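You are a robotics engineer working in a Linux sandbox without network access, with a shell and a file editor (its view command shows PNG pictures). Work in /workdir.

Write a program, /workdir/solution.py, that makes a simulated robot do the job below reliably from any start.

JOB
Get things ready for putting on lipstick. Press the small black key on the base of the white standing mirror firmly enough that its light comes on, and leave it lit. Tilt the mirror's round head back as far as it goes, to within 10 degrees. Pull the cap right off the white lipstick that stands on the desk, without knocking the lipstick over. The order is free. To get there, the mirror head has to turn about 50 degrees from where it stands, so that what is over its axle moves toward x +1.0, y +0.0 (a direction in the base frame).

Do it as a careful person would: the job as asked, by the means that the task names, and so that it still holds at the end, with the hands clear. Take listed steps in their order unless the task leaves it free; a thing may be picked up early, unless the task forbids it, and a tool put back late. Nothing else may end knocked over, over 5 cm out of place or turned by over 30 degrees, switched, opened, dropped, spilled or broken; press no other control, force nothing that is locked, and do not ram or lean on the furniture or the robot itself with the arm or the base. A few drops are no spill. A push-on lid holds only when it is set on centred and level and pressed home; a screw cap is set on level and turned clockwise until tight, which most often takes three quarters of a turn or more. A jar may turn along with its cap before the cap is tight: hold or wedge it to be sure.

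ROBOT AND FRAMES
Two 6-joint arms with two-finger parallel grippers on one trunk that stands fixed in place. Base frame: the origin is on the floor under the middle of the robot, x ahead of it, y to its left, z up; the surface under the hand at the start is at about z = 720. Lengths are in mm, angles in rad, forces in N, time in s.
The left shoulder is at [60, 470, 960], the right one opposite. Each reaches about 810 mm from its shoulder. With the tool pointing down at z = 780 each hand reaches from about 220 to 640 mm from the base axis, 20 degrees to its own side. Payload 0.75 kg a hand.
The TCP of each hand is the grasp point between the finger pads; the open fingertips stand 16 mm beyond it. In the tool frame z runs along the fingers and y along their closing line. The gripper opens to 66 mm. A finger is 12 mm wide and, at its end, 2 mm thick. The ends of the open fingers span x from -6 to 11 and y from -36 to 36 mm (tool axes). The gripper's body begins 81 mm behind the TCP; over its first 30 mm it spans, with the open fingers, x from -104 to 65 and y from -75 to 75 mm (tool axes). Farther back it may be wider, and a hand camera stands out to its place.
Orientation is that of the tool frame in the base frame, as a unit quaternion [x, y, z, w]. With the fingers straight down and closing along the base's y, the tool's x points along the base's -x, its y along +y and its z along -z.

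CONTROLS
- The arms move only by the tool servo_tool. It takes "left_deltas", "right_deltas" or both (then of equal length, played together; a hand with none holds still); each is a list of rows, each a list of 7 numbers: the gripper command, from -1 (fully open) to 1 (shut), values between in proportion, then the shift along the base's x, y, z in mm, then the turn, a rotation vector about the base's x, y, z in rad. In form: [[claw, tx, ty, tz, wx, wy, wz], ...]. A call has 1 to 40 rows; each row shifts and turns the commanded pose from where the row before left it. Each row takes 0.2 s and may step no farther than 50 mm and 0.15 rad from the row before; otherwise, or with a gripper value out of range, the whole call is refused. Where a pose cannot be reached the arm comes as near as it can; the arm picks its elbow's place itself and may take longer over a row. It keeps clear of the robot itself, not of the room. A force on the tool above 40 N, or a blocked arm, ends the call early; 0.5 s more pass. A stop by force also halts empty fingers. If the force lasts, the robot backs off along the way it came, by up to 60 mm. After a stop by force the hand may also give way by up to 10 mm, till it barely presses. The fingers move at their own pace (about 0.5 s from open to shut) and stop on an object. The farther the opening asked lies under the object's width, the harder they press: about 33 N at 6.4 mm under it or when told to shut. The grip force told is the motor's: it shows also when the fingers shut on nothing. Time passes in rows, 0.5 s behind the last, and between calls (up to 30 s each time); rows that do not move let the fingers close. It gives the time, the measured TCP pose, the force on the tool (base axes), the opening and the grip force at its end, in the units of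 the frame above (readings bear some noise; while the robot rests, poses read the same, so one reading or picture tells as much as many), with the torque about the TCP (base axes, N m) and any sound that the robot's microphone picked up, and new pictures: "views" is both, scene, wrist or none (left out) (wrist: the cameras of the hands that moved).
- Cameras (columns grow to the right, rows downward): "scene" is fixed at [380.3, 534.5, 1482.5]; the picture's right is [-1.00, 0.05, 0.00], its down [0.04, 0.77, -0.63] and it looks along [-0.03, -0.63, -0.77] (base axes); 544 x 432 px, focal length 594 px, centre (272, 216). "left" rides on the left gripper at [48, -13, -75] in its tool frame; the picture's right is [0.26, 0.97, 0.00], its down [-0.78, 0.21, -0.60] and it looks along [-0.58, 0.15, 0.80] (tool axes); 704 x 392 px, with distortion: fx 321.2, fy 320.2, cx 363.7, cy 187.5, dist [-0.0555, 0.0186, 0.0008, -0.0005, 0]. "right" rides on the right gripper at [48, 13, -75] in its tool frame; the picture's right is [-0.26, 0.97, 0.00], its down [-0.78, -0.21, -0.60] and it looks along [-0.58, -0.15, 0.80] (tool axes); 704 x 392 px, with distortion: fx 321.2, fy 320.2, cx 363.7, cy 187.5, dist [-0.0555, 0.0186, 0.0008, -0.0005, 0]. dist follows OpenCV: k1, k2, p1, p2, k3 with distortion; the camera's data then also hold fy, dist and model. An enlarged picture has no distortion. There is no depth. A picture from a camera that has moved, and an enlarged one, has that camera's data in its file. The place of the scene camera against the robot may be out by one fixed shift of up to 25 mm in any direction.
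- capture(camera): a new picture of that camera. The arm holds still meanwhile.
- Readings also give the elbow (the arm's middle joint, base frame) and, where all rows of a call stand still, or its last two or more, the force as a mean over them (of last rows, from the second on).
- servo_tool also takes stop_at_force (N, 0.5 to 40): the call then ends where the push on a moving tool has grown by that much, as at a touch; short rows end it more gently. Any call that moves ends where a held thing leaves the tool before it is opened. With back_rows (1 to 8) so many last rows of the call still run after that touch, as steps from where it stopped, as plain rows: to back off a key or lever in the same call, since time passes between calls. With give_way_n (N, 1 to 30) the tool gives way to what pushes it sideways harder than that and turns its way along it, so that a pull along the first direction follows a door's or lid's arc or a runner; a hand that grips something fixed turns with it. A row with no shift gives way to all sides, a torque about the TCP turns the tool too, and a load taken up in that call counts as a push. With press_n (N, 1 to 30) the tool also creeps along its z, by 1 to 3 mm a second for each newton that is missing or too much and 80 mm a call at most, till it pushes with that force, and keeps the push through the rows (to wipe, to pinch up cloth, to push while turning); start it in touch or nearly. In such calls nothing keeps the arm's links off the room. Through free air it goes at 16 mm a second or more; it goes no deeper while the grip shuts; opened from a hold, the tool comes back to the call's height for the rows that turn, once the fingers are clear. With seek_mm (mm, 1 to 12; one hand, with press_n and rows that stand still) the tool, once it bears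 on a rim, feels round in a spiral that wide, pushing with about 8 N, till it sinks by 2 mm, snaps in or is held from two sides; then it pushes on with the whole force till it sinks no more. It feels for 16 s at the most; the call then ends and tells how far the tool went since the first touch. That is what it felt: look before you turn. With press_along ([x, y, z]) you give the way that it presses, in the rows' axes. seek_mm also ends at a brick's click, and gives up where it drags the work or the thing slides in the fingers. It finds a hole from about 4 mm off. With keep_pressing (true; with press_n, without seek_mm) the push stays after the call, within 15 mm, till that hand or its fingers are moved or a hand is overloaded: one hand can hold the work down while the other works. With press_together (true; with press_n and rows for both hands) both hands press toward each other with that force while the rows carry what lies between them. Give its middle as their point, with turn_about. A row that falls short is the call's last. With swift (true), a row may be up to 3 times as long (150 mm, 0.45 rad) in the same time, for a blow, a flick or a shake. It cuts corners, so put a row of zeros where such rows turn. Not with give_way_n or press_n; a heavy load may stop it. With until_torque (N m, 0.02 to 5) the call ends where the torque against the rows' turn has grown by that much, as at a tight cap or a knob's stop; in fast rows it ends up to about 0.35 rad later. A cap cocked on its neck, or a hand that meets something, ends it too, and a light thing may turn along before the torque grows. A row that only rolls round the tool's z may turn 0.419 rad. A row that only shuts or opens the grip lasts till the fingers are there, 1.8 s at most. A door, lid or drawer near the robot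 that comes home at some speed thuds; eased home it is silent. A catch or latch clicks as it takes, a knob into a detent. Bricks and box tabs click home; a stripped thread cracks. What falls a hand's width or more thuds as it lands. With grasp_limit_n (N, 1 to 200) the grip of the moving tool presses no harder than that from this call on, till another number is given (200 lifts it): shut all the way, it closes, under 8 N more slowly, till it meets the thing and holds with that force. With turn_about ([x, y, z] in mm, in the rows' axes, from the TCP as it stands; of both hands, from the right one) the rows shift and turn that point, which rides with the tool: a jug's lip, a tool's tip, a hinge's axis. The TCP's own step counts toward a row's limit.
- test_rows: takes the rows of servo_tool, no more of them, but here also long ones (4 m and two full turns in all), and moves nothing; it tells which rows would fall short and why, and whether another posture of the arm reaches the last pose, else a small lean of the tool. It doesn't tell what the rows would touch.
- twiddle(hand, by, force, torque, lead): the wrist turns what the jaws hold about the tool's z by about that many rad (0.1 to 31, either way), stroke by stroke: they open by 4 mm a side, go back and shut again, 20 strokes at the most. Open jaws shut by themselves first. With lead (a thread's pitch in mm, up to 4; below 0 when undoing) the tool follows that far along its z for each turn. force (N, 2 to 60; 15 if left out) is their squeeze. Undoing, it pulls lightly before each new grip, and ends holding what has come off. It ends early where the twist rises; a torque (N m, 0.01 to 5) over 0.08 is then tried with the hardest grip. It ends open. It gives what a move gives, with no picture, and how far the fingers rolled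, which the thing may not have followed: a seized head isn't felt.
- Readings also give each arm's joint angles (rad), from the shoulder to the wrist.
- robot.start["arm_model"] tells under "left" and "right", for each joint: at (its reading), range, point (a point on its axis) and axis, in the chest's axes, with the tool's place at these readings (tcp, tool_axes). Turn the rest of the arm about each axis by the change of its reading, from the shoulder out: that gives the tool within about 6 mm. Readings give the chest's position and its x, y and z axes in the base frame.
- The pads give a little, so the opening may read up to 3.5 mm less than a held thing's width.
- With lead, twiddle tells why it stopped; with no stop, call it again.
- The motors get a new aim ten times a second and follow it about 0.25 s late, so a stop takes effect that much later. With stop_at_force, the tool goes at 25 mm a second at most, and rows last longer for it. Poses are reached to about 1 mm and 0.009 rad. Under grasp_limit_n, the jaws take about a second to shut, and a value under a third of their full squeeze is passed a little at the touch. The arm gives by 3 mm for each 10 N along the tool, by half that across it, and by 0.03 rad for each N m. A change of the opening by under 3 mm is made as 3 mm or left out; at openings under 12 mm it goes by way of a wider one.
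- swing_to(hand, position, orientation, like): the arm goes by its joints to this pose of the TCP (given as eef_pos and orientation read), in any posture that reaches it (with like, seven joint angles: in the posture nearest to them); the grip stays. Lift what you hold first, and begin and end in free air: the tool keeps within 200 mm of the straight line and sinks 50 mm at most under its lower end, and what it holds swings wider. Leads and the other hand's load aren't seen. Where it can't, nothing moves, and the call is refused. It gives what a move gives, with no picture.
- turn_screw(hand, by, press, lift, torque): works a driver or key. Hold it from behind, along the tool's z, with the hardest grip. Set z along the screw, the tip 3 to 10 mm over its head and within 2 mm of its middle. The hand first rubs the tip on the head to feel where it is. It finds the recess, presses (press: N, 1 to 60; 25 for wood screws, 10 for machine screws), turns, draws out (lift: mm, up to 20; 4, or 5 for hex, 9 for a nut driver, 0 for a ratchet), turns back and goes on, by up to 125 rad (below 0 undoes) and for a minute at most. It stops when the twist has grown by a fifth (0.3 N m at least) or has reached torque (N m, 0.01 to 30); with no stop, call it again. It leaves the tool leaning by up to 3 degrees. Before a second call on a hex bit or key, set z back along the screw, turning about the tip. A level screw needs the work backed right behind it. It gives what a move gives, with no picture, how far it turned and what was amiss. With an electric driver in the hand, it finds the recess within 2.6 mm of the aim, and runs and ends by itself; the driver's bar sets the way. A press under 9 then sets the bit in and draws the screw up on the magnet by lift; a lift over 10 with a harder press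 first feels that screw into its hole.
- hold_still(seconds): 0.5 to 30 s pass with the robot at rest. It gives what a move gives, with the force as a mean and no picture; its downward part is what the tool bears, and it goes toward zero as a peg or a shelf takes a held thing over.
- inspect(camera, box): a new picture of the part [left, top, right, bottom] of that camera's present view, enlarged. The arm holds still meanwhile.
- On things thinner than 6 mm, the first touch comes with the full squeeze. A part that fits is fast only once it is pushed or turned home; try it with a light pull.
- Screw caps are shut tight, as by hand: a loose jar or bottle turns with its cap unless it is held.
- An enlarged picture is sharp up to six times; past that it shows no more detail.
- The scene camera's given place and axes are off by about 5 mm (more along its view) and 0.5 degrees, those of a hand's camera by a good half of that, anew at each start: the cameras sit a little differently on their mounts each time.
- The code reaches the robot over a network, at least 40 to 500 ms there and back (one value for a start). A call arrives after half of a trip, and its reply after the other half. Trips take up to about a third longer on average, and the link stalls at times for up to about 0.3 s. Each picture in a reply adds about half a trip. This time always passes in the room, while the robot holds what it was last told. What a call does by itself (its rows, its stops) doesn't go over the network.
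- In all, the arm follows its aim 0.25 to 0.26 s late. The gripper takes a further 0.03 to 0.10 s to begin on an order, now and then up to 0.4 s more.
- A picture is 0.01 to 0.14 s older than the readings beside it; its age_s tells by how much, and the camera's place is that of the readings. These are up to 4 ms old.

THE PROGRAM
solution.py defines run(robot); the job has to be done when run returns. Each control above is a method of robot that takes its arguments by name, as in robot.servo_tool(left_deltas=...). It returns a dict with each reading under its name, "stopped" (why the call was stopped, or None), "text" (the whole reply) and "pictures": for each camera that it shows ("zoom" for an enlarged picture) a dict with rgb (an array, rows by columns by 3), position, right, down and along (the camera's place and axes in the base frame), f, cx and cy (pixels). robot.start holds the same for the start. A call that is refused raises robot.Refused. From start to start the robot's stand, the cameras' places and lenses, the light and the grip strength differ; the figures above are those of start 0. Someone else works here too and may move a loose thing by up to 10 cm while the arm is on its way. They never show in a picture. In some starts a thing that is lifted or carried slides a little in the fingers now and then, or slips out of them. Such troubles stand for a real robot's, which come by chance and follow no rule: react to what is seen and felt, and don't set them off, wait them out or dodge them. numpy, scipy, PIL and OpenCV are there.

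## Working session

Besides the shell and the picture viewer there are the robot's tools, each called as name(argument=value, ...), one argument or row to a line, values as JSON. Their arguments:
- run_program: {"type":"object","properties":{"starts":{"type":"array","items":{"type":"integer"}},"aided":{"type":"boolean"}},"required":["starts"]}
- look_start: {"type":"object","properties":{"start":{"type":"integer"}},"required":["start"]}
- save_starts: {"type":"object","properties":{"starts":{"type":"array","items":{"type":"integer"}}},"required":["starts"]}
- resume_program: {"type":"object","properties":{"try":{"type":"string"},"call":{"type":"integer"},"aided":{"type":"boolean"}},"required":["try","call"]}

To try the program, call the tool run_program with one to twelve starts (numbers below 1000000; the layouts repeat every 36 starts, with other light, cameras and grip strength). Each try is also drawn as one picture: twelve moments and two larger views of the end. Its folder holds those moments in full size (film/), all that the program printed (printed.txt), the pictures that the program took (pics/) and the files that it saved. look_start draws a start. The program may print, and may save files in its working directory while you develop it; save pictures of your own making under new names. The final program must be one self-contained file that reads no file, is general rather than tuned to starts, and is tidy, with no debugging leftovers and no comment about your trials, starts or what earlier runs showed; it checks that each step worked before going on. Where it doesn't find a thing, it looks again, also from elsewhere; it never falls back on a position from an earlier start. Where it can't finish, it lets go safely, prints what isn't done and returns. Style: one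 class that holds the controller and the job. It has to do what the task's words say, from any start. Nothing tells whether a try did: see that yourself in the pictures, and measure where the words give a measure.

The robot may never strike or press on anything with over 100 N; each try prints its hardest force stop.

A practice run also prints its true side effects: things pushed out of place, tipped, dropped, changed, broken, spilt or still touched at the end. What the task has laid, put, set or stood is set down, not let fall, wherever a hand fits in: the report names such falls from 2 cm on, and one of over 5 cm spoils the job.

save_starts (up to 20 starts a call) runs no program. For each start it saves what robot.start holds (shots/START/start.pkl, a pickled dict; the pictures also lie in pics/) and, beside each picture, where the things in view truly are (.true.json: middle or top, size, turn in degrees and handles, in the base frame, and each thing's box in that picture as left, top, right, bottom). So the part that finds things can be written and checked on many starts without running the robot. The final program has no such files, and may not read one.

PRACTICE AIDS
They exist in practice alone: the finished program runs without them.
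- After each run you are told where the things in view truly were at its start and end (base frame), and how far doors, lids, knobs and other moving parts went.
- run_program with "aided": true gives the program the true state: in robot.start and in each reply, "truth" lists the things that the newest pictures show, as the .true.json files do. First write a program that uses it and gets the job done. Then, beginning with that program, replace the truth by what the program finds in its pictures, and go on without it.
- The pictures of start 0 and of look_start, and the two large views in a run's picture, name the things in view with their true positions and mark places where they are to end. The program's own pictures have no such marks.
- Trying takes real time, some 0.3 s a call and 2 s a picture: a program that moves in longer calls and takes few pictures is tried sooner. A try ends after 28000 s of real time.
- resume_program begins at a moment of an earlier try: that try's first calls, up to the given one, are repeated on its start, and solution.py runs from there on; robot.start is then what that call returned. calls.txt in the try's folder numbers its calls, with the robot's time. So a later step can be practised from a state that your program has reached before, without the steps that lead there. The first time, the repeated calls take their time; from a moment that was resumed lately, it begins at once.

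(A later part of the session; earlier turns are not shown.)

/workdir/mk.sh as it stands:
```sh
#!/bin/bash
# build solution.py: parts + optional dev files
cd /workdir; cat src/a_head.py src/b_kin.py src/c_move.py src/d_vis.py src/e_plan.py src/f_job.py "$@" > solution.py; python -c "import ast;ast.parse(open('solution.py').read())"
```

```bash
cd /workdir && cat src/f_job*
```

```text
    # ---------------------------------------------------------------- finding things

    def look(self, hand):
        self.loosen(self.slot[hand][9:15], [.5] * 3 + [.0015] * 3)
        self.views = self.views[-5:] + [self.make_view(hand, self.robot.capture(camera=hand)["pictures"][hand])]
        return self.views[-1]

    def look_at(self, hand, thing, gaze):
        """A view of a thing from one side: azimuth, pitch and distance."""
        middle = self.place(thing)[0] + (100 if thing == "mirror" else 35) * UP
        self.travel(hand, self.gaze(hand, middle, *gaze))
        return self.look(hand)

    def park(self, hand):
        q = self.solve(hand, np.array([HIGH_X, 240 * SIDE[hand], HIGH_Z]), pointing(0, 90))[0]
        if self.miss(hand, q) > 20:
            self.travel(hand, q)

    def scan(self, hand, thing):
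        """Looks over the desk from high up until a thing is found."""
        for y, azimuth, pitch in ((150, 0, 90), (50, 0, 90), (280, 0, 90), (150, -25, 85), (150, 25, 85), (-30, 0, 90)):
            q, room = self.solve(hand, np.array([HIGH_X, y * SIDE[hand], HIGH_Z]), pointing(azimuth * SIDE[hand], pitch))
            if room > 0 and self.gap(hand, q) > 15:
                self.travel(hand, q)
                if self.search(self.look(hand), thing):
                    return
        raise RuntimeError(f"the {thing} wasn't found")

    def study(self, hand, thing, gazes):
        """Looks at a thing from several sides, and anew if it isn't where it was. Gives the last view."""
        self.park(other(hand))
        if thing not in self.known:
            self.scan(hand, thing)
        for _ in range(4):
            hits = 0
            for gaze in gazes:
                view = self.look_at(hand, thing, gaze)
                if self.match(view, thing):
                    hits += 1
                elif self.search(view, thing):
                    hits = 0
                if thing != "mirror" and "mirror" in self.known:
                    self.match(view, "mirror")
            if thing not in view["found"]:
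                self.scan(hand, thing)
            elif hits >= 2:
                return view
        raise RuntimeError(f"the {thing} couldn't be made out")

    def confirm(self, hand, thing):
        """Makes sure that a thing is still in its place, from a picture that may show little of it."""
        view = self.look(hand)
        if not self.accept(view, thing, *self.align(view, thing, self.state, self.cov, least=14)):
            raise RuntimeError(f"the {thing} wasn't where it had been")

    # ---------------------------------------------------------------- the light

    def brightness(self, view, points):
        """The median grey level at points of the mirror."""
        foot, axes = self.place("mirror")
        uv = self.project(view, foot + points @ axes.T)
        levels = self.lookup(view["picture"]["rgb"].mean(2), uv)[self.lookup(view["free"], uv)]
        if len(levels) < 5:
            raise RuntimeError("too little of the mirror is in view")
        return np.median(levels)

    def is_lit(self):
        """Unlit, the upright ring round the glass is clearly darker than the top of the base; lit, it is brighter."""
        view = self.study("left", "mirror", [(-40, 80, 330), (30, 75, 300), (0, 65, 250)])
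        back = turn(self.tilt() * LEFT) @ AHEAD
        ring = self.brightness(view, AXLE - HEAD_HALF * back + 78 * spokes(back, 36))
        return ring > .92 * self.brightness(view, BASE_H * UP + 56 * spokes(UP, 36))

    def key_pose(self, frame, back, up):
        foot, axes = self.place("mirror")
        return foot + axes @ KEY - frame @ TIP - back * unit(frame[..., 2] * [1, 1, 0]) + up * UP, frame

    def plan_press(self):
        """The tool's axes that leave most room at the key."""
        azimuth, pitch = (grid.ravel() for grid in np.mgrid[-60:61:10, 38:60:4])
        frames = pointing(azimuth, pitch)
        q, room = self.solve("left", *self.key_pose(frames, 0, np.array([0, 12])[:, None, None]))
        room, gap = room.min(0), self.gap("left", q, 0, skip=("base", "desk")).min(0)
        best = np.argmax(np.minimum(gap, 22) + 80 * np.minimum(room, .2) + pitch / 10 - np.abs(azimuth) / 30)
        if room[best] < 0 or gap[best] < 4:
            raise RuntimeError("the key is out of reach")
        return frames[best]

    def press_key(self):
        """Presses the key with the shut fingertips, harder and harder till it clicks."""
        self.study("left", "mirror", [(-10, 60, 230), (-25, 55, 190)])
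        frame = self.plan_press()
        self.travel("left", self.solve("left", *self.key_pose(frame, 30, 25))[0])
        self.confirm("left", "mirror")
        self.grip("left", 0)
        self.slide("left", *self.key_pose(frame, 0, 9), tolerance=1.5)
        self.confirm("left", "mirror")
        self.sounds = ""
        self.slide("left", *self.key_pose(frame, 0, 2), pace=3, tolerance=1.5)
        for force in range(2, 30, 3):
            self.slide("left", *self.key_pose(frame, 0, -1), pace=3, push=-force, tolerance=2.5)
            if "click" in self.sounds and force >= self.key_force:
                break
        self.key_force = force + 6
        self.shift("left", 4 * UP, pace=2, tolerance=9)
        self.slide("left", *self.key_pose(frame, 0, 14), pace=4, tolerance=4)
        self.slide("left", *self.key_pose(frame, 30, 25), tolerance=9)
        self.grip("left", FULL_OPEN)
        self.loosen(self.slot["mirror"], [3, 3, .02, 0])

    # ---------------------------------------------------------------- the lipstick

    def is_uncapped(self):
        """Whether the white body stands on the desk with nothing but the golden sleeve above it."""
        def warmth(heights, radius):
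            foot = self.place("body")[0]
            wall = radius * turn(np.outer([-.7, 0, .7], UP)) @ unit((self.camera(view)[0] - foot) * [1, 1, 0])
            return sample(view["tones"], self.project(view, foot + heights[:, None, None] * UP + wall))[..., 1]

        if self.cap_spot is None:
            return False
        self.park("left")
        for gaze in ((50, 60, 200), (20, 55, 170), (70, 55, 170)):
            view = self.look_at("right", "body", gaze)
            if self.match(view, "body"):
                sleeve = warmth(BODY_H + np.linspace(.2, .85, 5) * SLEEVE_H, SLEEVE_R).max(1)
                if sleeve.min() > np.median(warmth(np.linspace(8, 20, 4), STICK_R)) + .24:
                    return True
        return False

    def grasp_pose(self, where, way, back=0.0, up=0.0, move=0.0):
        """The tool's pose for a grasp from a direction (azimuth, pitch), after the lipstick has made a move."""
        (foot, axes), frame = self.place("stick"), pointing(*way)
        return foot + move + where[0] * axes[:, 2] + (where[1] - back) * heading(way[0]) + up * UP - frame @ TIP, frame

    def grasps(self, hand, where, pitches, stops, clutter):
        """The better ways to a grasp: their costs, directions, and joint readings at each stop (back, up, move)."""
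        ways = azimuth, pitch = np.reshape(np.meshgrid(np.arange(-100, 101, 5), pitches), (2, -1))
        q, room = zip(*(self.solve(hand, *self.grasp_pose(where, ways, *stop)) for stop in stops))
        q, room = np.stack(q, 1), np.min(room, axis=0)
        gap = self.gap(hand, q, NARROW, skip=("stick", "cap", "desk", other(hand))).min(1)
        gap = np.minimum(gap, self.clutter_gap(hand, q, clutter).min(1) + 5)
        costs = np.maximum(20 - gap, 0) + 100 * np.maximum(.15 - room, 0) + np.abs(pitch - pitches[0]) / 5
        costs += np.maximum(np.abs(azimuth) - 50, 0) / 4
        order = [i for i in np.argsort(costs) if room[i] > .02 and gap[i] > 5][:100]
        return costs[order], ways.T[order], q[order]

    def plan_grasps(self, clutter, move=0.0):
        """The cost and the directions of the best pair of grasps: right hand on the body, left hand on the cap."""
        stops = [(0, 0, move), (30, 15, move), (0, 40, move), (CAP_ASIDE, -BODY_H, move)]
        holds = zip(*self.grasps("right", HOLD, (35,), stops[:2], clutter))
        costs, pulls, q = self.grasps("left", PULL, (48, 42, 54, 36, 30), stops, clutter)
        centres, radii = self.hand_balls("left", q, NARROW)
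        best = np.inf, None, None
        for cost, hold, held in holds if len(q) else ():
            gaps = (self.ball_distance(centres, *self.hand_balls("right", held[0], 2 * STICK_R)) - radii).min((1, 2))
            totals = cost + costs + 3 * np.maximum(12 - gaps, 0) + np.where(gaps > 4, 0, np.inf)
            if totals.min() < best[0]:
                best = totals.min(), hold, pulls[np.argmin(totals)]
        return best

    def take(self, hand, where, way, opening):
        """Goes to a grasp on the lipstick, looking again at each stop, and shuts the fingers on it."""
        self.travel(hand, self.solve(hand, *self.grasp_pose(where, way, 40, 45))[0])
        self.confirm(hand, "stick")
        self.grip(hand, opening)
        self.slide(hand, *self.grasp_pose(where, way, 25, 12), tolerance=3)
        self.confirm(hand, "stick")
        self.slide(hand, *self.grasp_pose(where, way), pace=5, tolerance=1.5)
        self.confirm(hand, "stick")
        self.settle(hand, self.solve(hand, *self.grasp_pose(where, way))[0], 1.5)
        self.seize(hand, "the lipstick")

    def withdraw(self, hand, opening):
        """Lets go of the lipstick or its cap and backs the fingers away."""
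        if self.push[hand]:
            self.shift(hand, 0 * UP, pace=3, tolerance=9)
        self.grip(hand, opening)
        back = -unit(self.pose(hand)[1][:, 2] * [1, 1, 0])
        self.shift(hand, 22 * back + 14 * UP, pace=5, tolerance=9)
        self.shift(hand, 18 * back + 36 * UP, pace=12, tolerance=9)
        self.grip(hand, FULL_OPEN)

    def fetch(self, clutter):
        """Draws the lipstick along the desk to a near place where both hands can get at it."""
        best = np.inf, None, None
        for move in sorted(np.mgrid[-120:91:30, -120:151:30].reshape(2, -1).T @ np.eye(2, 3), key=np.linalg.norm):
            cost = np.linalg.norm(move) / 4
            if cost < best[0]:
                stops = [(30, 15, 0), (0, 0, 0), (0, 0, move / 2), (0, 0, move), (30, 15, move)]
                costs, ways, _ = self.grasps("right", HOLD, (35,), stops, clutter)
                cost += costs[0] + self.plan_grasps(clutter, move)[0] if len(costs) else np.inf
                if cost < best[0]:
                    best = cost, move, ways[0]
        cost, move, way = best
        if np.isinf(cost):
            raise RuntimeError("the two hands can't both get at the lipstick")
        self.take("right", HOLD, way, FULL_OPEN)
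        self.shift("right", move - UP, pace=5, push=-3, tolerance=3)
        self.state[self.slot["stick"][:3]] += move
        self.loosen(self.slot["stick"], [5, 5, .5, .01, .01])
        self.withdraw("right", 44)

    def pull_cap(self, seat, frame):
        """With both hands on the lipstick, pulls harder and harder till the cap gives, then lifts it off its sleeve."""
        def rise():
            if not self.holds("right"):
                self.grip("right", 44)
            if not all(map(self.holds, HANDS)):
                raise RuntimeError("a grip slipped while the cap was pulled")
            return (self.pose("left")[0] - seat)[2]

        self.sounds, force = "", 0
        while "pop" not in self.sounds and rise() < 6:
            force += 2
            if force > 32:
                raise RuntimeError("the cap didn't come loose")
            if force > -self.push["right"]:
                self.follow("right", [self.joints("right")] * 2, -force - 4)
            self.follow("left", [self.solve("left", seat + (rise() + 1) * UP, frame)[0]], force)
        while (height := rise()) < SLEEVE_H + 8:
            self.slide("left", seat + min(height + 14, SLEEVE_H + 14) * UP, frame, pace=5, tolerance=3)
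            if rise() < height + 1:
                raise RuntimeError("the cap stuck on its sleeve")

    def uncap(self):
        """The right hand holds the body down while the left pulls the cap off and stands it on the desk."""
        self.study("right", "stick", [(20, 75, 300), (70, 70, 230), (40, 60, 170)])
        self.study("left", "stick", [(-30, 65, 260), (-50, 55, 180)])
        clutter = self.map_clutter()
        cost, hold, pull = self.plan_grasps(clutter)
        self.park("left")
        if np.isinf(cost):
            self.fetch(clutter)
            return
        self.take("right", HOLD, hold, FULL_OPEN)
        self.shift("right", -UP, pace=3, push=-6, tolerance=2.5)
        self.loosen(self.slot["stick"], [1.5, 1.5, .5, .03, .03])
        self.take("left", PULL, pull, NARROW)
        (rest, frame), aside = self.pose("left"), -CAP_ASIDE * heading(pull[0])
        self.cap_spot = self.place("stick")[0] + aside
        self.loosen(self.slot["stick"], [3, 3, .5, .01, .01])
        try:
            self.pull_cap(rest, frame)
            self.shift("left", .6 * aside, tolerance=5)
            rest = rest + aside - BODY_H * UP
        finally:
            if self.holds("left"):
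                self.slide("left", rest + 12 * UP, frame, pace=10, tolerance=3)
                self.slide("left", rest - UP, frame, pace=3, push=-2, tolerance=4)
            self.withdraw("left", NARROW)
            self.withdraw("right", 44)

    # ---------------------------------------------------------------- the mirror's head

    def is_tilted(self):
        view = self.study("left", "mirror", [(-40, 70, 300), (-10, 65, 260)])
        return self.match(view, "head") and self.tilt() > FULL_TILT - np.radians(6)

    def rim_pose(self, way, tilt, back=0.0):
        """The tool's pose on the head's rim. The way is the side, and the degrees from the top and of the tool's pitch."""
        (side, angle, pitch), (foot, axes) = way, self.place("mirror")
        head, frame = axes @ turn(np.multiply.outer(tilt, LEFT)), pointing(-90 * side, pitch)
        point = (HEAD_R - 1) * np.array([0, side * np.sin(np.radians(angle)), np.cos(np.radians(angle))])
        return foot + axes @ AXLE + head @ (point - back * frame[:, 2]), head @ frame

    def plan_tilt(self):
        """The hand and the way onto the rim that leave most room over the whole turn."""
        tilts, plans = np.linspace(self.tilt(), FULL_TILT, 5), []
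        for hand, side in SIDE.items():
            for way in ((side, angle, pitch) for angle in (40, 48, 56) for pitch in (15, 25, 35, 45)):
                q, room = self.solve(hand, *map(np.concatenate, zip(self.rim_pose(way, tilts), self.rim_pose(way, tilts, 45))))
                gap = self.gap(hand, q, 40, skip=("head", other(hand))).min()
                if room.min() > .02 and gap > 5:
                    slant = abs(90 - way[1] - way[2])
                    plans.append((min(gap, 20) + 60 * min(room.min(), .25) - slant / 5 + 2 * side, hand, way))
        if not plans:
            raise RuntimeError("the mirror's head is out of reach")
        return max(plans)[1:]

    def turn_head(self):
        """Takes the head by its rim and leads it round its axle to the stop."""
        hand, way = self.plan_tilt()
        self.park(other(hand))
        self.travel(hand, self.solve(hand, *self.rim_pose(way, self.tilt(), 70))[0])
        self.confirm(hand, "mirror")
        self.slide(hand, *self.rim_pose(way, self.tilt(), 25), tolerance=3)
        self.confirm(hand, "mirror")
        self.slide(hand, *self.rim_pose(way, self.tilt()), pace=5)
        self.seize(hand, "the mirror's rim")
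        self.loosen(self.slot["mirror"], [3, 3, .02, .08])
        for tilts in np.array_split(np.linspace(self.tilt(), FULL_TILT, 25)[1:], 6):
            path = self.solve(hand, *self.rim_pose(way, tilts))[0]
            self.follow(hand, path)
            self.settle(hand, path[-1], 2.5)
            self.state[self.slot["mirror"][3]] = tilts[-1]
        self.grip(hand, 44)
        self.slide(hand, *self.rim_pose(way, FULL_TILT, 55), tolerance=9)
        self.grip(hand, FULL_OPEN)

    # ---------------------------------------------------------------- the whole job

    def draw_back(self, hand):
        """Takes a hand straight from its first place to where nothing on the desk can be in its way."""
        self.make_view(hand, self.robot.start["pictures"][hand])
        tcp, frame = self.pose(hand)
        self.slide(hand, np.array([HIGH_X, tcp[1], max(tcp[2], HIGH_Z)]), frame, pace=28, tolerance=30)

    def let_go(self, hand):
        """Opens the fingers and backs them away if they are near something."""
        if self.opening[hand] < FULL_OPEN or self.gap(hand, self.joints(hand), skip=(other(hand),)) < 25:
            self.shift(hand, 0 * UP, pace=3, tolerance=9)
            self.grip(hand, max(self.opening[hand], NARROW))
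            self.shift(hand, -45 * self.pose(hand)[1][:, 2] + 5 * UP, tolerance=9)
            self.grip(hand, FULL_OPEN)

    def safely(self, action, *arguments):
        """Runs an action and tells whether it got through."""
        try:
            action(*arguments)
        except (RuntimeError, np.linalg.LinAlgError, self.robot.Refused) as error:
            print("Trouble:", error)
            return False
        return True

    def clear_hands(self):
        for action in (self.let_go, self.park):
            for hand in HANDS:
                self.safely(action, hand)

    def achieve(self, is_done, act, tries=4):
        """Acts and checks by turns until a step is seen to be done."""
        for left in range(tries, -1, -1):
            try:
                if is_done():
                    return True
                if left:
                    act()
            except (RuntimeError, np.linalg.LinAlgError, self.robot.Refused) as error:
                print("Trouble:", error)
                self.clear_hands()
        return False

    def run(self):
        for hand in HANDS:
            self.safely(self.draw_back, hand)
        for name, is_done, act in (("lighting the mirror", self.is_lit, self.press_key),
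                                   ("pulling the lipstick's cap off", self.is_uncapped, self.uncap),
                                   ("tilting the mirror's head back", self.is_tilted, self.turn_head)):
            if not self.achieve(is_done, act):
                print("Not done:", name)
        self.clear_hands()
```

```bash
cd /workdir && cat dev/wrap.py dev/x3.py dev/sum.sh && ./mk.sh dev/wrap.py dev/x3.py && ls runs | tail -5
```

```text
import time, pickle
np.set_printoptions(precision=1, suppress=True, linewidth=170)
class Dev(LipstickJob):
    n = 0; quiet = False; pend = None
    def __init__(s, robot):
        super().__init__(robot); pickle.dump(dict(robot.start), open('start.pkl', 'wb'))
    def accept(s, view, thing, share, state, cov):
        view.setdefault('log', []).append('%s %.2f' % (thing[:4], share)); r = super().accept(view, thing, share, state, cov)
        s.dump(view); return r
    def look(s, hand):
        s.flush(); t = time.process_time()
        before = dict(state=s.state.copy(), cov=s.cov.copy(), known=set(s.known), reply={k: v for k, v in s.reply.items() if k not in ('pictures',)})
        cap = s.robot.capture(camera=hand); s.truth(cap.get('truth'))
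        s.loosen(s.slot[hand][9:15], [.5] * 3 + [.0015] * 3); v = s.make_view(hand, cap['pictures'][hand]); s.views = s.views[-5:] + [v]; s.n += 1; v['n'] = s.n; s.pend = v; v['t'] = t
        before['picture'] = v['picture']; pickle.dump((hand, before), open('v%02d.pkl' % s.n, 'wb')); s.dump(v)
        return v
    def truth(s, things):
        if not hasattr(s, 'seen'): s.seen = {t['name']: np.array(t['centre']) for t in s.robot.start.get('truth') or []}
        for t in things or []:
            c = np.array(t['centre']); o = s.seen.setdefault(t['name'], c)
            if np.linalg.norm(c - o) > 4 and t['name'] != 'lid': s.note('MOVED', t['name'], o, '->', c, t.get('yaw'), t.get('tilt')); s.seen[t['name']] = c
    def dump(s, v):
        if 'n' not in v: return
        im = v['picture']['rgb'].copy()
        for th in v['found']:
            P, _, _, sh = s.outline(v, th, s.state)
            for u in s.project(v, P)[sh]: cv2.circle(im, tuple((u * 8).round().astype(int).tolist()), 8, (255, 0, 0), -1, cv2.LINE_AA, 3)
        cv2.putText(im, '%d %s %s' % (v['n'], v['hand'][0], ' '.join(v.get('log', []))), (5, 380), 0, .6, (255, 255, 0), 1)
        cv2.imwrite('o%02d.jpg' % v['n'], im[..., ::-1])
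    def flush(s):
        v = s.pend; s.pend = None
        if v: s.note('v%02d' % v['n'], v['hand'][0], ' '.join(v.get('log', [])), '| M', s.state[s.slot['mirror']] * [1, 1, 57.3, 57.3], 'L', s.state[s.slot['stick']][:3], 'd %.1f' % s.desk())
    def note(s, *a):
        s.flush()
        with open('log.txt', 'a') as f: print('%5.1f' % s.reply['t'], *a, file=f)
    def tip(s, hand):
        p, R = s.pose(hand); return p + R @ TIP
    def servo(s, hand, steps):
        s.flush(); s.calls = getattr(s, 'calls', 0) + 1
        try: super().servo(hand, steps)
        finally:
            if s.reply['stopped'] or 'hear' in s.reply['text']: s.note('REPLY', s.reply['stopped'], [l for l in s.reply['text'].split('\n') if 'hear' in l], s.tip(hand))
    def settle(s, hand, q, tolerance=1.0):
        a = s.miss(hand, q); c = s.calls; super().settle(hand, q, tolerance)
        if tolerance < 4.5: s.note('settle', hand[0], '%.1f -> %.1f in %d' % (a, s.miss(hand, q), s.calls - c), 'tip', s.tip(hand), 'push', s.push[hand], 'F', s.reply[hand + '_ft_force'], s.reply[hand + '_wrist_torque'])
    def brightness(s, view, points):
        r = super().brightness(view, points); s.note('glow', int(r)); return r
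    def is_uncapped(s):
        r = super().is_uncapped(); s.note('uncapped', r); return r
    def follow(s, hand, path, push=0.0):
        q0, s0 = s.joints(hand), s.slack[hand].copy(); r = super().follow(hand, path, push)
        with open('joints.txt', 'a') as f: print('%5.1f' % s.reply['t'], hand[0], len(path), 'want', np.round(1e3 * (path[-1] - q0)).astype(int), 'err', np.round(1e3 * (path[-1] - s.joints(hand))).astype(int), 'slack', np.round(1e3 * s0).astype(int), np.round(1e3 * s.slack[hand]).astype(int), 'miss %.1f' % s.miss(hand, path[-1]), file=f)
        if push > 0 or push < 0 and s.opening['right'] > 0: s.note('push', hand[0], push, s.tip(hand), s.reply[hand + '_ft_force'])
        return r
    def plan_tilt(s):
        r = super().plan_tilt(); s.note('plan_tilt', r); return r
    def plan_grasps(s, clutter, move=0.0):
        r = super().plan_grasps(clutter, move)
        if np.ndim(move) == 0: s.note('plan_grasps', '%.1f' % r[0], r[1], r[2]); np.save('clutter%d.npy' % s.n, clutter.data)
        return r
    def fetch(s, clutter):
        s.note('FETCH'); super().fetch(clutter)
    def grip(s, hand, opening):
        super().grip(hand, opening)
        if opening == 0: s.note('grip', hand[0], s.reply[hand + '_opening'], s.reply[hand + '_gripper_force'], s.tip(hand))
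    def clear_hands(s):
        s.note('CLEAR'); super().clear_hands()
def run(robot):
    j = Dev(robot)
    try:
        j.run()
    finally:
        j.flush()
#!/bin/bash
# short summary of runs with prefix $1
for d in /workdir/runs/$1*; do echo "== ${d##*/}: glow$(grep glow $d/log.txt | sed 's/.*glow//' | tr -d '\n') min $(grep -oE '(stic|mirr|body) 0\.[1-9][0-9]' $d/log.txt | sort -k2 | head -3 | tr '\n' ' ') $(grep -oE 'body 0\...' $d/log.txt| tr '\n' ' ') pull $(grep -B0 -A1 'heard: pop' $d/log.txt | grep -oE 'push l [0-9]+' | tr '\n' ' ') key $(grep -oE 'push l -[0-9]+' $d/log.txt | cut -c8- | tr '\n' ' ') views $(ls $d/v*.pkl | wc -l)"; grep -E 'MOVED|REPLY stop|thud' $d/log.txt | grep -v 'lipstick cap' | cut -c1-150; cut -c1-200 $d/printed.txt; done
015_start3003
015_start4004
015_start5
015_start50005
015_start600006
```

run_program(
  starts=[70007,81234,92345,103456,114569,125678,136789,147890],
  aided=true,
)

```text
start 70007: the program ran to its end; ended at 226 s after 144 calls; force stops 0; side effects: none; picture: runs/016_start70007/film.png
truly, at the start (base frame, mm): mirror light key middle [388.0, 130.0, 738.0], slid to -0.0 (shut 0.0, open 2.0); mirror head middle [431.0, 130.0, 930.0], turned to 10.0 degrees (shut -10.0, open 60.0); white-cased pink lipstick middle [420.0, -110.0, 735.0], turned 0.0 degrees; white-cased pink lipstick cap middle [420.0, -110.0, 771.0], turned 0.0 degrees; lid middle [500.0, 380.0, 847.0], turned 80.0 degrees; lipstick stand middle [525.0, -30.0, 739.0], turned 0.0 degrees; foundation pump middle [625.0, -22.0, 826.0], slid to -0.0 (shut 0.0, open 5.0); lighted mirror middle [430.0, 130.0, 831.0], turned -90.0 degrees; white basket middle [550.0, -210.0, 748.0], turned 3.0 degrees; micellar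 water bottle middle [500.0, 380.0, 786.0], turned 80.0 degrees; foundation bottle middle [625.0, -20.0, 767.0], turned 0.0 degrees; foundation brush middle [600.0, 361.0, 804.0], turned -9.0 degrees; blending brush middle [582.0, 409.0, 804.0], turned -130.0 degrees; eyeshadow brush middle [633.0, 400.0, 804.0], turned 110.0 degrees; powder brush middle [560.0, 270.0, 736.0], turned 4.0 degrees
truly, at the end (base frame, mm): mirror light key middle [386.0, 133.0, 738.0], slid to -0.0 (shut 0.0, open 2.0); mirror head middle [429.0, 132.0, 929.0], turned to 59.1 degrees (shut -10.0, open 60.0); white-cased pink lipstick middle [420.0, -111.0, 735.0], turned 2.0 degrees; lighted mirror middle [428.0, 132.0, 831.0], turned -91.0 degrees; white-cased pink lipstick sleeve middle [420.0, -111.0, 767.0], turned to 1.8 degrees (shut 0.0, open 540.0); white-cased pink lipstick bullet middle [420.0, -111.0, 764.0], slid to 0.1 (shut -1.0, open 23.0); white-cased pink lipstick cap middle [368.0, -75.0, 742.0], turned 1.0 degrees; micellar water bottle middle [500.0, 380.0, 786.0], turned 80.0 degrees; foundation brush middle [600.0, 361.0, 804.0], turned -9.0 degrees; white basket middle [550.0, -210.0, 748.0], turned 3.0 degrees
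truly, parts that move: mirror light key slides from 0 (shut) to 2 (open) mm: -0 at the start, -0 to 1 on the way, -0 at the end; mirror head turns from -10 (shut) to 60 (open) degrees: 10 at the start, 10 to 59.1 on the way, 59.1 at the end; foundation pump slides from 0 (shut) to 5 (open) mm: -0 at the start, -0 to -0 on the way, -0 at the end; white-cased pink lipstick sleeve turns from 0 (shut) to 540 (open) degrees: 1.8 at the start, 1.8 to 1.8 on the way, 1.8 at the end; white-cased pink lipstick bullet slides from -1 (shut) to 23 (open) mm: 0.1 at the start, 0.1 to 0.1 on the way, 0.1 at the end; face drawer slides from 0 (shut) to 320 (open) mm: 0 at the start, 0 to 0 on the way, 0 at the end; eye drawer slides from 0 (shut) to 320 (open) mm: 0 at the start, 0 to 0 on the way, 0 at the end

start 81234: the program ran to its end; ended at 253 s after 142 calls; force stops 0; side effects: none; picture: runs/016_start81234/film.png
truly, at the start (base frame, mm): mirror light key middle [388.0, 80.0, 738.0], slid to -0.0 (shut 0.0, open 2.0); mirror head middle [431.0, 80.0, 930.0], turned to 10.0 degrees (shut -10.0, open 60.0); white-cased pink lipstick middle [420.0, -160.0, 735.0], turned 0.0 degrees; lid middle [500.0, 330.0, 847.0], turned 80.0 degrees; white-cased pink lipstick cap middle [420.0, -160.0, 771.0], turned 0.0 degrees; lighted mirror middle [430.0, 80.0, 831.0], turned -90.0 degrees; micellar water bottle middle [500.0, 330.0, 786.0], turned 80.0 degrees; foundation brush middle [600.0, 311.0, 804.0], turned -9.0 degrees; blending brush middle [582.0, 359.0, 804.0], turned -130.0 degrees; lipstick stand middle [525.0, -80.0, 739.0], turned 0.0 degrees; foundation pump middle [625.0, -72.0, 826.0], slid to -0.0 (shut 0.0, open 5.0); powder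 brush middle [560.0, 220.0, 736.0], turned 4.0 degrees; eyeshadow brush middle [633.0, 350.0, 804.0], turned 110.0 degrees
truly, at the end (base frame, mm): mirror light key middle [388.0, 81.0, 738.0], slid to -0.0 (shut 0.0, open 2.0); mirror head middle [430.0, 80.0, 929.0], turned to 59.4 degrees (shut -10.0, open 60.0); white-cased pink lipstick middle [424.0, -158.0, 735.0], turned 1.0 degrees; lid middle [500.0, 330.0, 847.0], turned 80.0 degrees; white-cased pink lipstick sleeve middle [424.0, -158.0, 767.0], turned to 1.4 degrees (shut 0.0, open 540.0); white-cased pink lipstick bullet middle [424.0, -159.0, 764.0], slid to 0.1 (shut -1.0, open 23.0); lighted mirror middle [430.0, 80.0, 831.0], turned -91.0 degrees; white-cased pink lipstick cap middle [386.0, -128.0, 729.0], turned 52.0 degrees; micellar water bottle middle [500.0, 330.0, 786.0], turned 80.0 degrees; foundation brush middle [600.0, 311.0, 804.0], turned -9.0 degrees; white basket middle [550.0, -260.0, 748.0], turned 3.0 degrees; lipstick stand middle [525.0, -80.0, 739.0], turned 0.0 degrees; powder brush middle [560.0, 220.0, 736.0], turned 4.0 degrees; dip dish middle [510.0, 440.0, 735.0], turned 0.0 degrees; eyeshadow brush middle [633.0, 350.0, 804.0], turned 110.0 degrees
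truly, parts that move: mirror light key slides from 0 (shut) to 2 (open) mm: -0 at the start, -0 to 1.1 on the way, -0 at the end; mirror head turns from -10 (shut) to 60 (open) degrees: 10 at the start, 10 to 59.4 on the way, 59.4 at the end; foundation pump slides from 0 (shut) to 5 (open) mm: -0 at the start, -0 to -0 on the way, -0 at the end; white-cased pink lipstick sleeve turns from 0 (shut) to 540 (open) degrees: 1.4 at the start, 1.4 to 1.4 on the way, 1.4 at the end; white-cased pink lipstick bullet slides from -1 (shut) to 23 (open) mm: 0.1 at the start, 0.1 to 0.1 on the way, 0.1 at the end; face drawer slides from 0 (shut) to 320 (open) mm: 0 at the start, 0 to 0 on the way, 0 at the end; eye drawer slides from 0 (shut) to 320 (open) mm: 0 at the start, 0 to 0 on the way, 0 at the end

start 92345: the program ran to its end; ended at 194 s after 137 calls; force stops 0; side effects: none; picture: runs/016_start92345/film.png
truly, at the start (base frame, mm): mirror light key middle [388.0, 180.0, 738.0], slid to -0.0 (shut 0.0, open 2.0); mirror head middle [431.0, 180.0, 930.0], turned to 10.0 degrees (shut -10.0, open 60.0); white-cased pink lipstick middle [420.0, -60.0, 735.0], turned 0.0 degrees; white-cased pink lipstick cap middle [420.0, -60.0, 771.0], turned 0.0 degrees; foundation pump middle [625.0, 28.0, 826.0], slid to -0.0 (shut 0.0, open 5.0); lipstick stand middle [525.0, 20.0, 739.0], turned 0.0 degrees; lighted mirror middle [430.0, 180.0, 831.0], turned -90.0 degrees; white basket middle [550.0, -160.0, 748.0], turned 3.0 degrees; foundation bottle middle [625.0, 30.0, 767.0], turned 0.0 degrees; lid middle [500.0, 430.0, 847.0], turned 80.0 degrees
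truly, at the end (base frame, mm): mirror light key middle [386.0, 183.0, 738.0], slid to -0.0 (shut 0.0, open 2.0); mirror head middle [429.0, 182.0, 929.0], turned to 57.6 degrees (shut -10.0, open 60.0); white-cased pink lipstick middle [424.0, -59.0, 735.0], turned 1.0 degrees; lighted mirror middle [428.0, 182.0, 831.0], turned -91.0 degrees; lid middle [500.0, 430.0, 847.0], turned 80.0 degrees; white-cased pink lipstick sleeve middle [424.0, -59.0, 767.0], turned to 0.6 degrees (shut 0.0, open 540.0); white-cased pink lipstick bullet middle [424.0, -59.0, 764.0], slid to 0.0 (shut -1.0, open 23.0); white-cased pink lipstick cap middle [371.0, -22.0, 742.0], turned 7.0 degrees; micellar water bottle middle [500.0, 430.0, 786.0], turned 80.0 degrees; white basket middle [550.0, -160.0, 748.0], turned 3.0 degrees
truly, parts that move: mirror light key slides from 0 (shut) to 2 (open) mm: -0 at the start, -0 to 1.1 on the way, -0 at the end; mirror head turns from -10 (shut) to 60 (open) degrees: 10 at the start, 10 to 57.6 on the way, 57.6 at the end; foundation pump slides from 0 (shut) to 5 (open) mm: -0 at the start, -0 to -0 on the way, -0 at the end; blush compact lid turns from 0 (shut) to 125 (open) degrees: -0 at the start, -0 to -0 on the way, -0 at the end; white-cased pink lipstick sleeve turns from 0 (shut) to 540 (open) degrees: 0.6 at the start, 0.6 to 0.6 on the way, 0.6 at the end; white-cased pink lipstick bullet slides from -1 (shut) to 23 (open) mm: 0 at the start, 0 to 0 on the way, 0 at the end; green eyeshadow palette lid turns from 0 (shut) to 125 (open) degrees: -0 at the start, -0 to -0 on the way, -0 at the end; face drawer slides from 0 (shut) to 320 (open) mm: 0 at the start, 0 to 0 on the way, 0 at the end

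start 103456: the program ran to its end; ended at 187 s after 132 calls; force stops 0; side effects: none; picture: runs/016_start103456/film.png
truly, at the start (base frame, mm): mirror light key middle [388.0, 80.0, 738.0], slid to -0.0 (shut 0.0, open 2.0); mirror head middle [431.0, 80.0, 930.0], turned to 10.0 degrees (shut -10.0, open 60.0); white-cased pink lipstick middle [420.0, -160.0, 735.0], turned 0.0 degrees; lid middle [500.0, 330.0, 847.0], turned 80.0 degrees; lighted mirror middle [430.0, 80.0, 831.0], turned -90.0 degrees; micellar water bottle middle [500.0, 330.0, 786.0], turned 80.0 degrees; white-cased pink lipstick cap middle [420.0, -160.0, 771.0], turned 0.0 degrees; foundation brush middle [600.0, 311.0, 804.0], turned -9.0 degrees; blending brush middle [582.0, 359.0, 804.0], turned -130.0 degrees; powder brush middle [560.0, 220.0, 736.0], turned 4.0 degrees; eyeshadow brush middle [633.0, 350.0, 804.0], turned 110.0 degrees; tumbler middle [605.0, 340.0, 766.0], turned 0.0 degrees; lipstick stand middle [525.0, -80.0, 739.0], turned 0.0 degrees; foundation pump middle [625.0, -72.0, 826.0], slid to -0.0 (shut 0.0, open 5.0); lid middle [615.0, 460.0, 768.0], turned 70.0 degrees
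truly, at the end (base frame, mm): mirror light key middle [387.0, 82.0, 738.0], slid to -0.0 (shut 0.0, open 2.0); mirror head middle [430.0, 81.0, 929.0], turned to 59.5 degrees (shut -10.0, open 60.0); white-cased pink lipstick middle [422.0, -158.0, 735.0], turned -1.0 degrees; white-cased pink lipstick sleeve middle [422.0, -158.0, 767.0], turned to 0.2 degrees (shut 0.0, open 540.0); white-cased pink lipstick bullet middle [422.0, -158.0, 764.0], slid to 0.0 (shut -1.0, open 23.0); white-cased pink lipstick cap middle [375.0, -118.0, 742.0], turned -1.0 degrees; micellar water bottle middle [500.0, 330.0, 786.0], turned 80.0 degrees; lighted mirror middle [429.0, 81.0, 831.0], turned -91.0 degrees; foundation brush middle [600.0, 311.0, 804.0], turned -9.0 degrees; white basket middle [550.0, -260.0, 748.0], turned 3.0 degrees; lipstick stand middle [525.0, -80.0, 739.0], turned 0.0 degrees; foundation pump middle [625.0, -72.0, 826.0], slid to -0.0 (shut 0.0, open 5.0); dip dish middle [510.0, 440.0, 735.0], turned 0.0 degrees; eyeshadow brush middle [633.0, 350.0, 804.0], turned 110.0 degrees; powder brush middle [560.0, 220.0, 736.0], turned 4.0 degrees
truly, parts that move: mirror light key slides from 0 (shut) to 2 (open) mm: -0 at the start, -0 to 1.1 on the way, -0 at the end; mirror head turns from -10 (shut) to 60 (open) degrees: 10 at the start, 10 to 59.5 on the way, 59.5 at the end; foundation pump slides from 0 (shut) to 5 (open) mm: -0 at the start, -0 to -0 on the way, -0 at the end; white-cased pink lipstick sleeve turns from 0 (shut) to 540 (open) degrees: 0.2 at the start, 0.2 to 0.2 on the way, 0.2 at the end; white-cased pink lipstick bullet slides from -1 (shut) to 23 (open) mm: 0 at the start, 0 to 0 on the way, 0 at the end

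start 114569: the program ran to its end; ended at 184 s after 114 calls; force stops 0; side effects: none; picture: runs/016_start114569/film.png
truly, at the start (base frame, mm): mirror light key middle [388.0, 180.0, 738.0], slid to -0.0 (shut 0.0, open 2.0); mirror head middle [431.0, 180.0, 930.0], turned to 10.0 degrees (shut -10.0, open 60.0); white-cased pink lipstick middle [420.0, -60.0, 735.0], turned 0.0 degrees; lid middle [500.0, 430.0, 847.0], turned 80.0 degrees; white-cased pink lipstick cap middle [420.0, -60.0, 771.0], turned 0.0 degrees; lighted mirror middle [430.0, 180.0, 831.0], turned -90.0 degrees; micellar water bottle middle [500.0, 430.0, 786.0], turned 80.0 degrees; foundation brush middle [600.0, 411.0, 804.0], turned -9.0 degrees; blending brush middle [582.0, 459.0, 804.0], turned -130.0 degrees; lipstick stand middle [525.0, 20.0, 739.0], turned 0.0 degrees; foundation pump middle [625.0, 28.0, 826.0], slid to -0.0 (shut 0.0, open 5.0); powder brush middle [560.0, 320.0, 736.0], turned 4.0 degrees; eyeshadow brush middle [633.0, 450.0, 804.0], turned 110.0 degrees; tumbler middle [605.0, 440.0, 766.0], turned 0.0 degrees; white basket middle [550.0, -160.0, 748.0], turned 3.0 degrees; foundation bottle middle [625.0, 30.0, 767.0], turned 0.0 degrees
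truly, at the end (base frame, mm): mirror light key middle [389.0, 178.0, 738.0], slid to -0.0 (shut 0.0, open 2.0); mirror head middle [432.0, 179.0, 929.0], turned to 57.6 degrees (shut -10.0, open 60.0); white-cased pink lipstick middle [420.0, -60.0, 735.0], turned 0.0 degrees; lighted mirror middle [431.0, 179.0, 831.0], turned -89.0 degrees; white-cased pink lipstick cap middle [420.0, -60.0, 771.0], turned 0.0 degrees; micellar water bottle middle [500.0, 430.0, 786.0], turned 80.0 degrees; white basket middle [550.0, -160.0, 748.0], turned 3.0 degrees
truly, parts that move: mirror light key slides from 0 (shut) to 2 (open) mm: -0 at the start, -0 to 1.1 on the way, -0 at the end; mirror head turns from -10 (shut) to 60 (open) degrees: 10 at the start, 10 to 57.6 on the way, 57.6 at the end; foundation pump slides from 0 (shut) to 5 (open) mm: -0 at the start, -0 to -0 on the way, -0 at the end
Trouble: the stick wasn't found
Trouble: the stick wasn't found
Trouble: the stick wasn't found
Trouble: the stick wasn't found
Not done: pulling the lipstick's cap off

start 125678: the program ran to its end; ended at 212 s after 125 calls; force stops 0; side effects: none; picture: runs/016_start125678/film.png
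truly, at the start (base frame, mm): mirror light key middle [388.0, 80.0, 738.0], slid to -0.0 (shut 0.0, open 2.0); mirror head middle [431.0, 80.0, 930.0], turned to 10.0 degrees (shut -10.0, open 60.0); white-cased pink lipstick middle [420.0, -160.0, 735.0], turned 0.0 degrees; white-cased pink lipstick cap middle [420.0, -160.0, 771.0], turned 0.0 degrees; lighted mirror middle [430.0, 80.0, 831.0], turned -90.0 degrees; lipstick stand middle [525.0, -80.0, 739.0], turned 0.0 degrees; foundation pump middle [625.0, -72.0, 826.0], slid to -0.0 (shut 0.0, open 5.0); white basket middle [550.0, -260.0, 748.0], turned 3.0 degrees; lid middle [500.0, 330.0, 847.0], turned 80.0 degrees; foundation bottle middle [625.0, -70.0, 767.0], turned 0.0 degrees; micellar water bottle middle [500.0, 330.0, 786.0], turned 80.0 degrees
truly, at the end (base frame, mm): mirror light key middle [384.0, 82.0, 738.0], slid to -0.0 (shut 0.0, open 2.0); mirror head middle [427.0, 83.0, 929.0], turned to 57.6 degrees (shut -10.0, open 60.0); white-cased pink lipstick middle [423.0, -158.0, 735.0], turned 1.0 degrees; lid middle [500.0, 330.0, 847.0], turned 80.0 degrees; white-cased pink lipstick sleeve middle [423.0, -158.0, 767.0], turned to -0.0 degrees (shut 0.0, open 540.0); white-cased pink lipstick bullet middle [423.0, -158.0, 764.0], slid to -0.0 (shut -1.0, open 23.0); white-cased pink lipstick cap middle [371.0, -119.0, 742.0], turned 1.0 degrees; lighted mirror middle [426.0, 83.0, 831.0], turned -89.0 degrees; micellar water bottle middle [500.0, 330.0, 786.0], turned 80.0 degrees; white basket middle [550.0, -260.0, 748.0], turned 3.0 degrees; lipstick stand middle [525.0, -80.0, 739.0], turned 0.0 degrees
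truly, parts that move: mirror light key slides from 0 (shut) to 2 (open) mm: -0 at the start, -0 to 1 on the way, -0 at the end; mirror head turns from -10 (shut) to 60 (open) degrees: 10 at the start, 10 to 57.6 on the way, 57.6 at the end; foundation pump slides from 0 (shut) to 5 (open) mm: -0 at the start, -0 to -0 on the way, -0 at the end; white-cased pink lipstick sleeve turns from 0 (shut) to 540 (open) degrees: -0 at the start, -0 to -0 on the way, -0 at the end; white-cased pink lipstick bullet slides from -1 (shut) to 23 (open) mm: -0 at the start, -0 to -0 on the way, -0 at the end; face drawer slides from 0 (shut) to 320 (open) mm: 0 at the start, 0 to 0 on the way, 0 at the end

start 136789: the program ran to its end; ended at 190 s after 131 calls; force stops 0; side effects: none; picture: runs/016_start136789/film.png
truly, at the start (base frame, mm): mirror light key middle [388.0, 130.0, 738.0], slid to -0.0 (shut 0.0, open 2.0); mirror head middle [431.0, 130.0, 930.0], turned to 10.0 degrees (shut -10.0, open 60.0); white-cased pink lipstick middle [420.0, -110.0, 735.0], turned 0.0 degrees; white-cased pink lipstick cap middle [420.0, -110.0, 771.0], turned 0.0 degrees; lid middle [500.0, 380.0, 847.0], turned 80.0 degrees; lighted mirror middle [430.0, 130.0, 831.0], turned -90.0 degrees; lipstick stand middle [525.0, -30.0, 739.0], turned 0.0 degrees; foundation pump middle [625.0, -22.0, 826.0], slid to -0.0 (shut 0.0, open 5.0)
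truly, at the end (base frame, mm): mirror light key middle [386.0, 133.0, 738.0], slid to -0.0 (shut 0.0, open 2.0); mirror head middle [429.0, 133.0, 929.0], turned to 58.3 degrees (shut -10.0, open 60.0); white-cased pink lipstick middle [423.0, -110.0, 735.0], turned 2.0 degrees; lid middle [500.0, 380.0, 847.0], turned 80.0 degrees; lighted mirror middle [428.0, 133.0, 831.0], turned -90.0 degrees; white-cased pink lipstick sleeve middle [423.0, -110.0, 767.0], turned to 1.4 degrees (shut 0.0, open 540.0); white-cased pink lipstick bullet middle [423.0, -110.0, 764.0], slid to 0.1 (shut -1.0, open 23.0); white-cased pink lipstick cap middle [368.0, -76.0, 742.0], turned -5.0 degrees; micellar water bottle middle [500.0, 380.0, 786.0], turned 80.0 degrees; foundation brush middle [600.0, 361.0, 804.0], turned -9.0 degrees; white basket middle [550.0, -210.0, 748.0], turned 3.0 degrees
truly, parts that move: mirror light key slides from 0 (shut) to 2 (open) mm: -0 at the start, -0 to 1.1 on the way, -0 at the end; mirror head turns from -10 (shut) to 60 (open) degrees: 10 at the start, 10 to 58.3 on the way, 58.3 at the end; foundation pump slides from 0 (shut) to 5 (open) mm: -0 at the start, -0 to -0 on the way, -0 at the end; white-cased pink lipstick sleeve turns from 0 (shut) to 540 (open) degrees: 1.4 at the start, 1.4 to 1.4 on the way, 1.4 at the end; white-cased pink lipstick bullet slides from -1 (shut) to 23 (open) mm: 0.1 at the start, 0.1 to 0.1 on the way, 0.1 at the end; face drawer slides from 0 (shut) to 320 (open) mm: 0 at the start, 0 to 0 on the way, 0 at the end

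start 147890: the program ran to its end; ended at 199 s after 143 calls; force stops 0; side effects: none; picture: runs/016_start147890/film.png
truly, at the start (base frame, mm): mirror light key middle [388.0, 80.0, 738.0], slid to -0.0 (shut 0.0, open 2.0); mirror head middle [431.0, 80.0, 930.0], turned to 10.0 degrees (shut -10.0, open 60.0); white-cased pink lipstick middle [420.0, -160.0, 735.0], turned 0.0 degrees; white-cased pink lipstick cap middle [420.0, -160.0, 771.0], turned 0.0 degrees; lighted mirror middle [430.0, 80.0, 831.0], turned -90.0 degrees; lid middle [500.0, 330.0, 847.0], turned 80.0 degrees; lipstick stand middle [525.0, -80.0, 739.0], turned 0.0 degrees; foundation pump middle [625.0, -72.0, 826.0], slid to -0.0 (shut 0.0, open 5.0); micellar water bottle middle [500.0, 330.0, 786.0], turned 80.0 degrees; foundation brush middle [600.0, 311.0, 804.0], turned -9.0 degrees; foundation bottle middle [625.0, -70.0, 767.0], turned 0.0 degrees; white basket middle [550.0, -260.0, 748.0], turned 3.0 degrees; blending brush middle [582.0, 359.0, 804.0], turned -130.0 degrees; powder brush middle [560.0, 220.0, 736.0], turned 4.0 degrees; eyeshadow brush middle [633.0, 350.0, 804.0], turned 110.0 degrees; tumbler middle [605.0, 340.0, 766.0], turned 0.0 degrees
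truly, at the end (base frame, mm): mirror light key middle [387.0, 78.0, 738.0], slid to -0.0 (shut 0.0, open 2.0); mirror head middle [429.0, 78.0, 929.0], turned to 58.0 degrees (shut -10.0, open 60.0); white-cased pink lipstick middle [421.0, -161.0, 735.0], turned 1.0 degrees; lid middle [500.0, 330.0, 847.0], turned 80.0 degrees; white-cased pink lipstick sleeve middle [421.0, -161.0, 767.0], turned to 1.3 degrees (shut 0.0, open 540.0); white-cased pink lipstick bullet middle [421.0, -161.0, 764.0], slid to 0.1 (shut -1.0, open 23.0); white-cased pink lipstick cap middle [376.0, -116.0, 742.0], turned 1.0 degrees; lighted mirror middle [429.0, 78.0, 831.0], turned -91.0 degrees; micellar water bottle middle [500.0, 330.0, 786.0], turned 80.0 degrees; foundation brush middle [600.0, 311.0, 804.0], turned -9.0 degrees; blending brush middle [582.0, 359.0, 804.0], turned -130.0 degrees; white basket middle [550.0, -260.0, 748.0], turned 3.0 degrees; lipstick stand middle [525.0, -80.0, 739.0], turned 0.0 degrees
truly, parts that move: mirror light key slides from 0 (shut) to 2 (open) mm: -0 at the start, -0 to 1.1 on the way, -0 at the end; mirror head turns from -10 (shut) to 60 (open) degrees: 10 at the start, 10 to 58 on the way, 58 at the end; foundation pump slides from 0 (shut) to 5 (open) mm: -0 at the start, -0 to -0 on the way, -0 at the end; white-cased pink lipstick sleeve turns from 0 (shut) to 540 (open) degrees: 1.3 at the start, 1.3 to 1.3 on the way, 1.3 at the end; white-cased pink lipstick bullet slides from -1 (shut) to 23 (open) mm: 0.1 at the start, 0.1 to 0.1 on the way, 0.1 at the end; face drawer slides from 0 (shut) to 320 (open) mm: 0 at the start, 0 to 0 on the way, 0 at the end
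```

```bash
cd /workdir && dev/sum.sh 016; echo; grep -nE '^ *[0-9.]+ v[0-9]' runs/016_start114569/log.txt | cut -c1-150 | head -50
```

```text
== 016_start103456: glow 127 202 253 200 min mirr 0.72 stic 0.77 stic 0.78  body 0.97  pull push l 4  key -2  views 30
== 016_start114569: glow 125 188 243 183 min mirr 0.69 mirr 0.74 mirr 0.77   pull  key -2 -2  views 37
Trouble: the stick wasn't found
Trouble: the stick wasn't found
Trouble: the stick wasn't found
Trouble: the stick wasn't found
Not done: pulling the lipstick's cap off
== 016_start125678: glow 152 231 254 246 min mirr 0.84 mirr 0.85 stic 0.85  body 0.97  pull push l 4  key -2 -2  views 30
205.1 MOVED mirror light key [388.  80. 738.] -> [384.  82. 738.] None None
205.1 MOVED mirror head [431.  80. 930.] -> [427.  83. 929.] None None
205.1 MOVED lighted mirror [430.  80. 831.] -> [426.  83. 831.] -89.0 0
== 016_start136789: glow 134 207 254 195 min mirr 0.79 mirr 0.80 stic 0.80  body 0.97  pull push l 2  key -2 -2  views 30
== 016_start147890: glow 144 220 255 207 min stic 0.76 stic 0.81 stic 0.83  body 0.87  pull push l 6  key -2  views 30
== 016_start70007: glow 136 207 255 188 min mirr 0.72 stic 0.80 stic 0.80  body 0.90  pull push l 6  key -2 -2  views 30
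== 016_start81234: glow 129 200 245 194 min stic 0.75 mirr 0.76 mirr 0.80  body 0.90  pull push l 6  key -2  views 30
194.5 MOVED white-cased pink lipstick [ 420. -160.  735.] -> [ 424. -158.  735.] 1.0 0
== 016_start92345: glow 140 216 249 194 min stic 0.75 stic 0.75 mirr 0.77  body 0.83  pull push l 6  key -2  views 31
147.9 MOVED white-cased pink lipstick [420. -60. 735.] -> [424. -59. 735.] 1.0 0

1:  8.6 v01 l mirr 0.91 | M [430.8 192.5   1.5  10. ] L [0. 0. 0.] d 718.1
2: 12.3 v02 l mirr 0.90 | M [429.1 191.7   1.1  10. ] L [0. 0. 0.] d 718.2
3: 16.3 v03 l mirr 0.93 | M [428.9 191.6   0.8  10. ] L [0. 0. 0.] d 719.6
4: 18.8 v04 l mirr 0.97 | M [428.8 192.1   1.   10. ] L [0. 0. 0.] d 718.8
7: 20.8 v05 l mirr 0.95 | M [429.3 192.1   0.9   9.9] L [0. 0. 0.] d 718.4
8: 22.9 v06 l mirr 0.93 | M [429.4 192.1   0.9   9.9] L [0. 0. 0.] d 718.3
9: 25.4 v07 l mirr 0.79 | M [429.8 191.7   1.1   9.9] L [0. 0. 0.] d 719.7
12: 32.7 v08 l mirr 0.88 | M [429.9 191.6   1.    9.9] L [0. 0. 0.] d 719.6
19: 49.0 v09 l mirr 0.74 | M [429.3 191.6   1.    9.9] L [0. 0. 0.] d 719.5
20: 54.1 v10 l mirr 0.87 | M [431.1 190.5   0.9   9.9] L [0. 0. 0.] d 720.1
21: 56.6 v11 l mirr 0.81 | M [430.9 190.5   0.9   9.9] L [0. 0. 0.] d 720.3
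25: 61.4 v12 r stic 0.00 | M [430.9 190.5   0.9   9.9] L [0. 0. 0.] d 720.3
26: 64.5 v13 r stic 0.00 | M [430.9 190.5   0.9   9.9] L [0. 0. 0.] d 720.3
27: 69.0 v14 r  | M [430.9 190.5   0.9   9.9] L [0. 0. 0.] d 720.3
28: 71.4 v15 r stic 0.00 | M [430.9 190.5   0.9   9.9] L [0. 0. 0.] d 720.3
29: 75.8 v16 r  | M [430.9 190.5   0.9   9.9] L [0. 0. 0.] d 720.3
32: 79.7 v17 r stic 0.00 | M [430.9 190.5   0.9   9.9] L [0. 0. 0.] d 720.3
33: 82.8 v18 r stic 0.00 | M [430.9 190.5   0.9   9.9] L [0. 0. 0.] d 720.3
34: 87.3 v19 r  | M [430.9 190.5   0.9   9.9] L [0. 0. 0.] d 720.3
35: 89.7 v20 r stic 0.00 | M [430.9 190.5   0.9   9.9] L [0. 0. 0.] d 720.3
36: 94.0 v21 r  | M [430.9 190.5   0.9   9.9] L [0. 0. 0.] d 720.3
39: 98.0 v22 r stic 0.00 | M [430.9 190.5   0.9   9.9] L [0. 0. 0.] d 720.3
40:101.0 v23 r stic 0.00 | M [430.9 190.5   0.9   9.9] L [0. 0. 0.] d 720.3
41:105.5 v24 r  | M [430.9 190.5   0.9   9.9] L [0. 0. 0.] d 720.3
42:107.9 v25 r stic 0.00 | M [430.9 190.5   0.9   9.9] L [0. 0. 0.] d 720.3
43:112.1 v26 r  | M [430.9 190.5   0.9   9.9] L [0. 0. 0.] d 720.3
46:116.2 v27 r stic 0.00 | M [430.9 190.5   0.9   9.9] L [0. 0. 0.] d 720.3
47:119.2 v28 r stic 0.00 | M [430.9 190.5   0.9   9.9] L [0. 0. 0.] d 720.3
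48:123.7 v29 r  | M [430.9 190.5   0.9   9.9] L [0. 0. 0.] d 720.3
49:126.1 v30 r stic 0.00 | M [430.9 190.5   0.9   9.9] L [0. 0. 0.] d 720.3
50:130.6 v31 r  | M [430.9 190.5   0.9   9.9] L [0. 0. 0.] d 720.3
53:135.4 v32 l mirr 0.77 | M [431.  190.7   1.    9.8] L [0. 0. 0.] d 720.2
54:138.9 v33 l mirr 0.69 head 0.39 | M [431.1 190.6   1.1   9.8] L [0. 0. 0.] d 720.0
56:145.0 v34 l mirr 0.86 | M [431.1 190.6   1.1   9.8] L [0. 0. 0.] d 720.1
58:147.5 v35 l mirr 0.89 | M [431.1 190.6   1.1   9.8] L [0. 0. 0.] d 720.2
67:177.5 v36 l mirr 0.77 | M [430.4 187.9   1.8  57.9] L [0. 0. 0.] d 720.1
68:180.8 v37 l mirr 0.90 head 1.00 | M [430.1 188.8   1.7  58. ] L [0. 0. 0.] d 720.1
```

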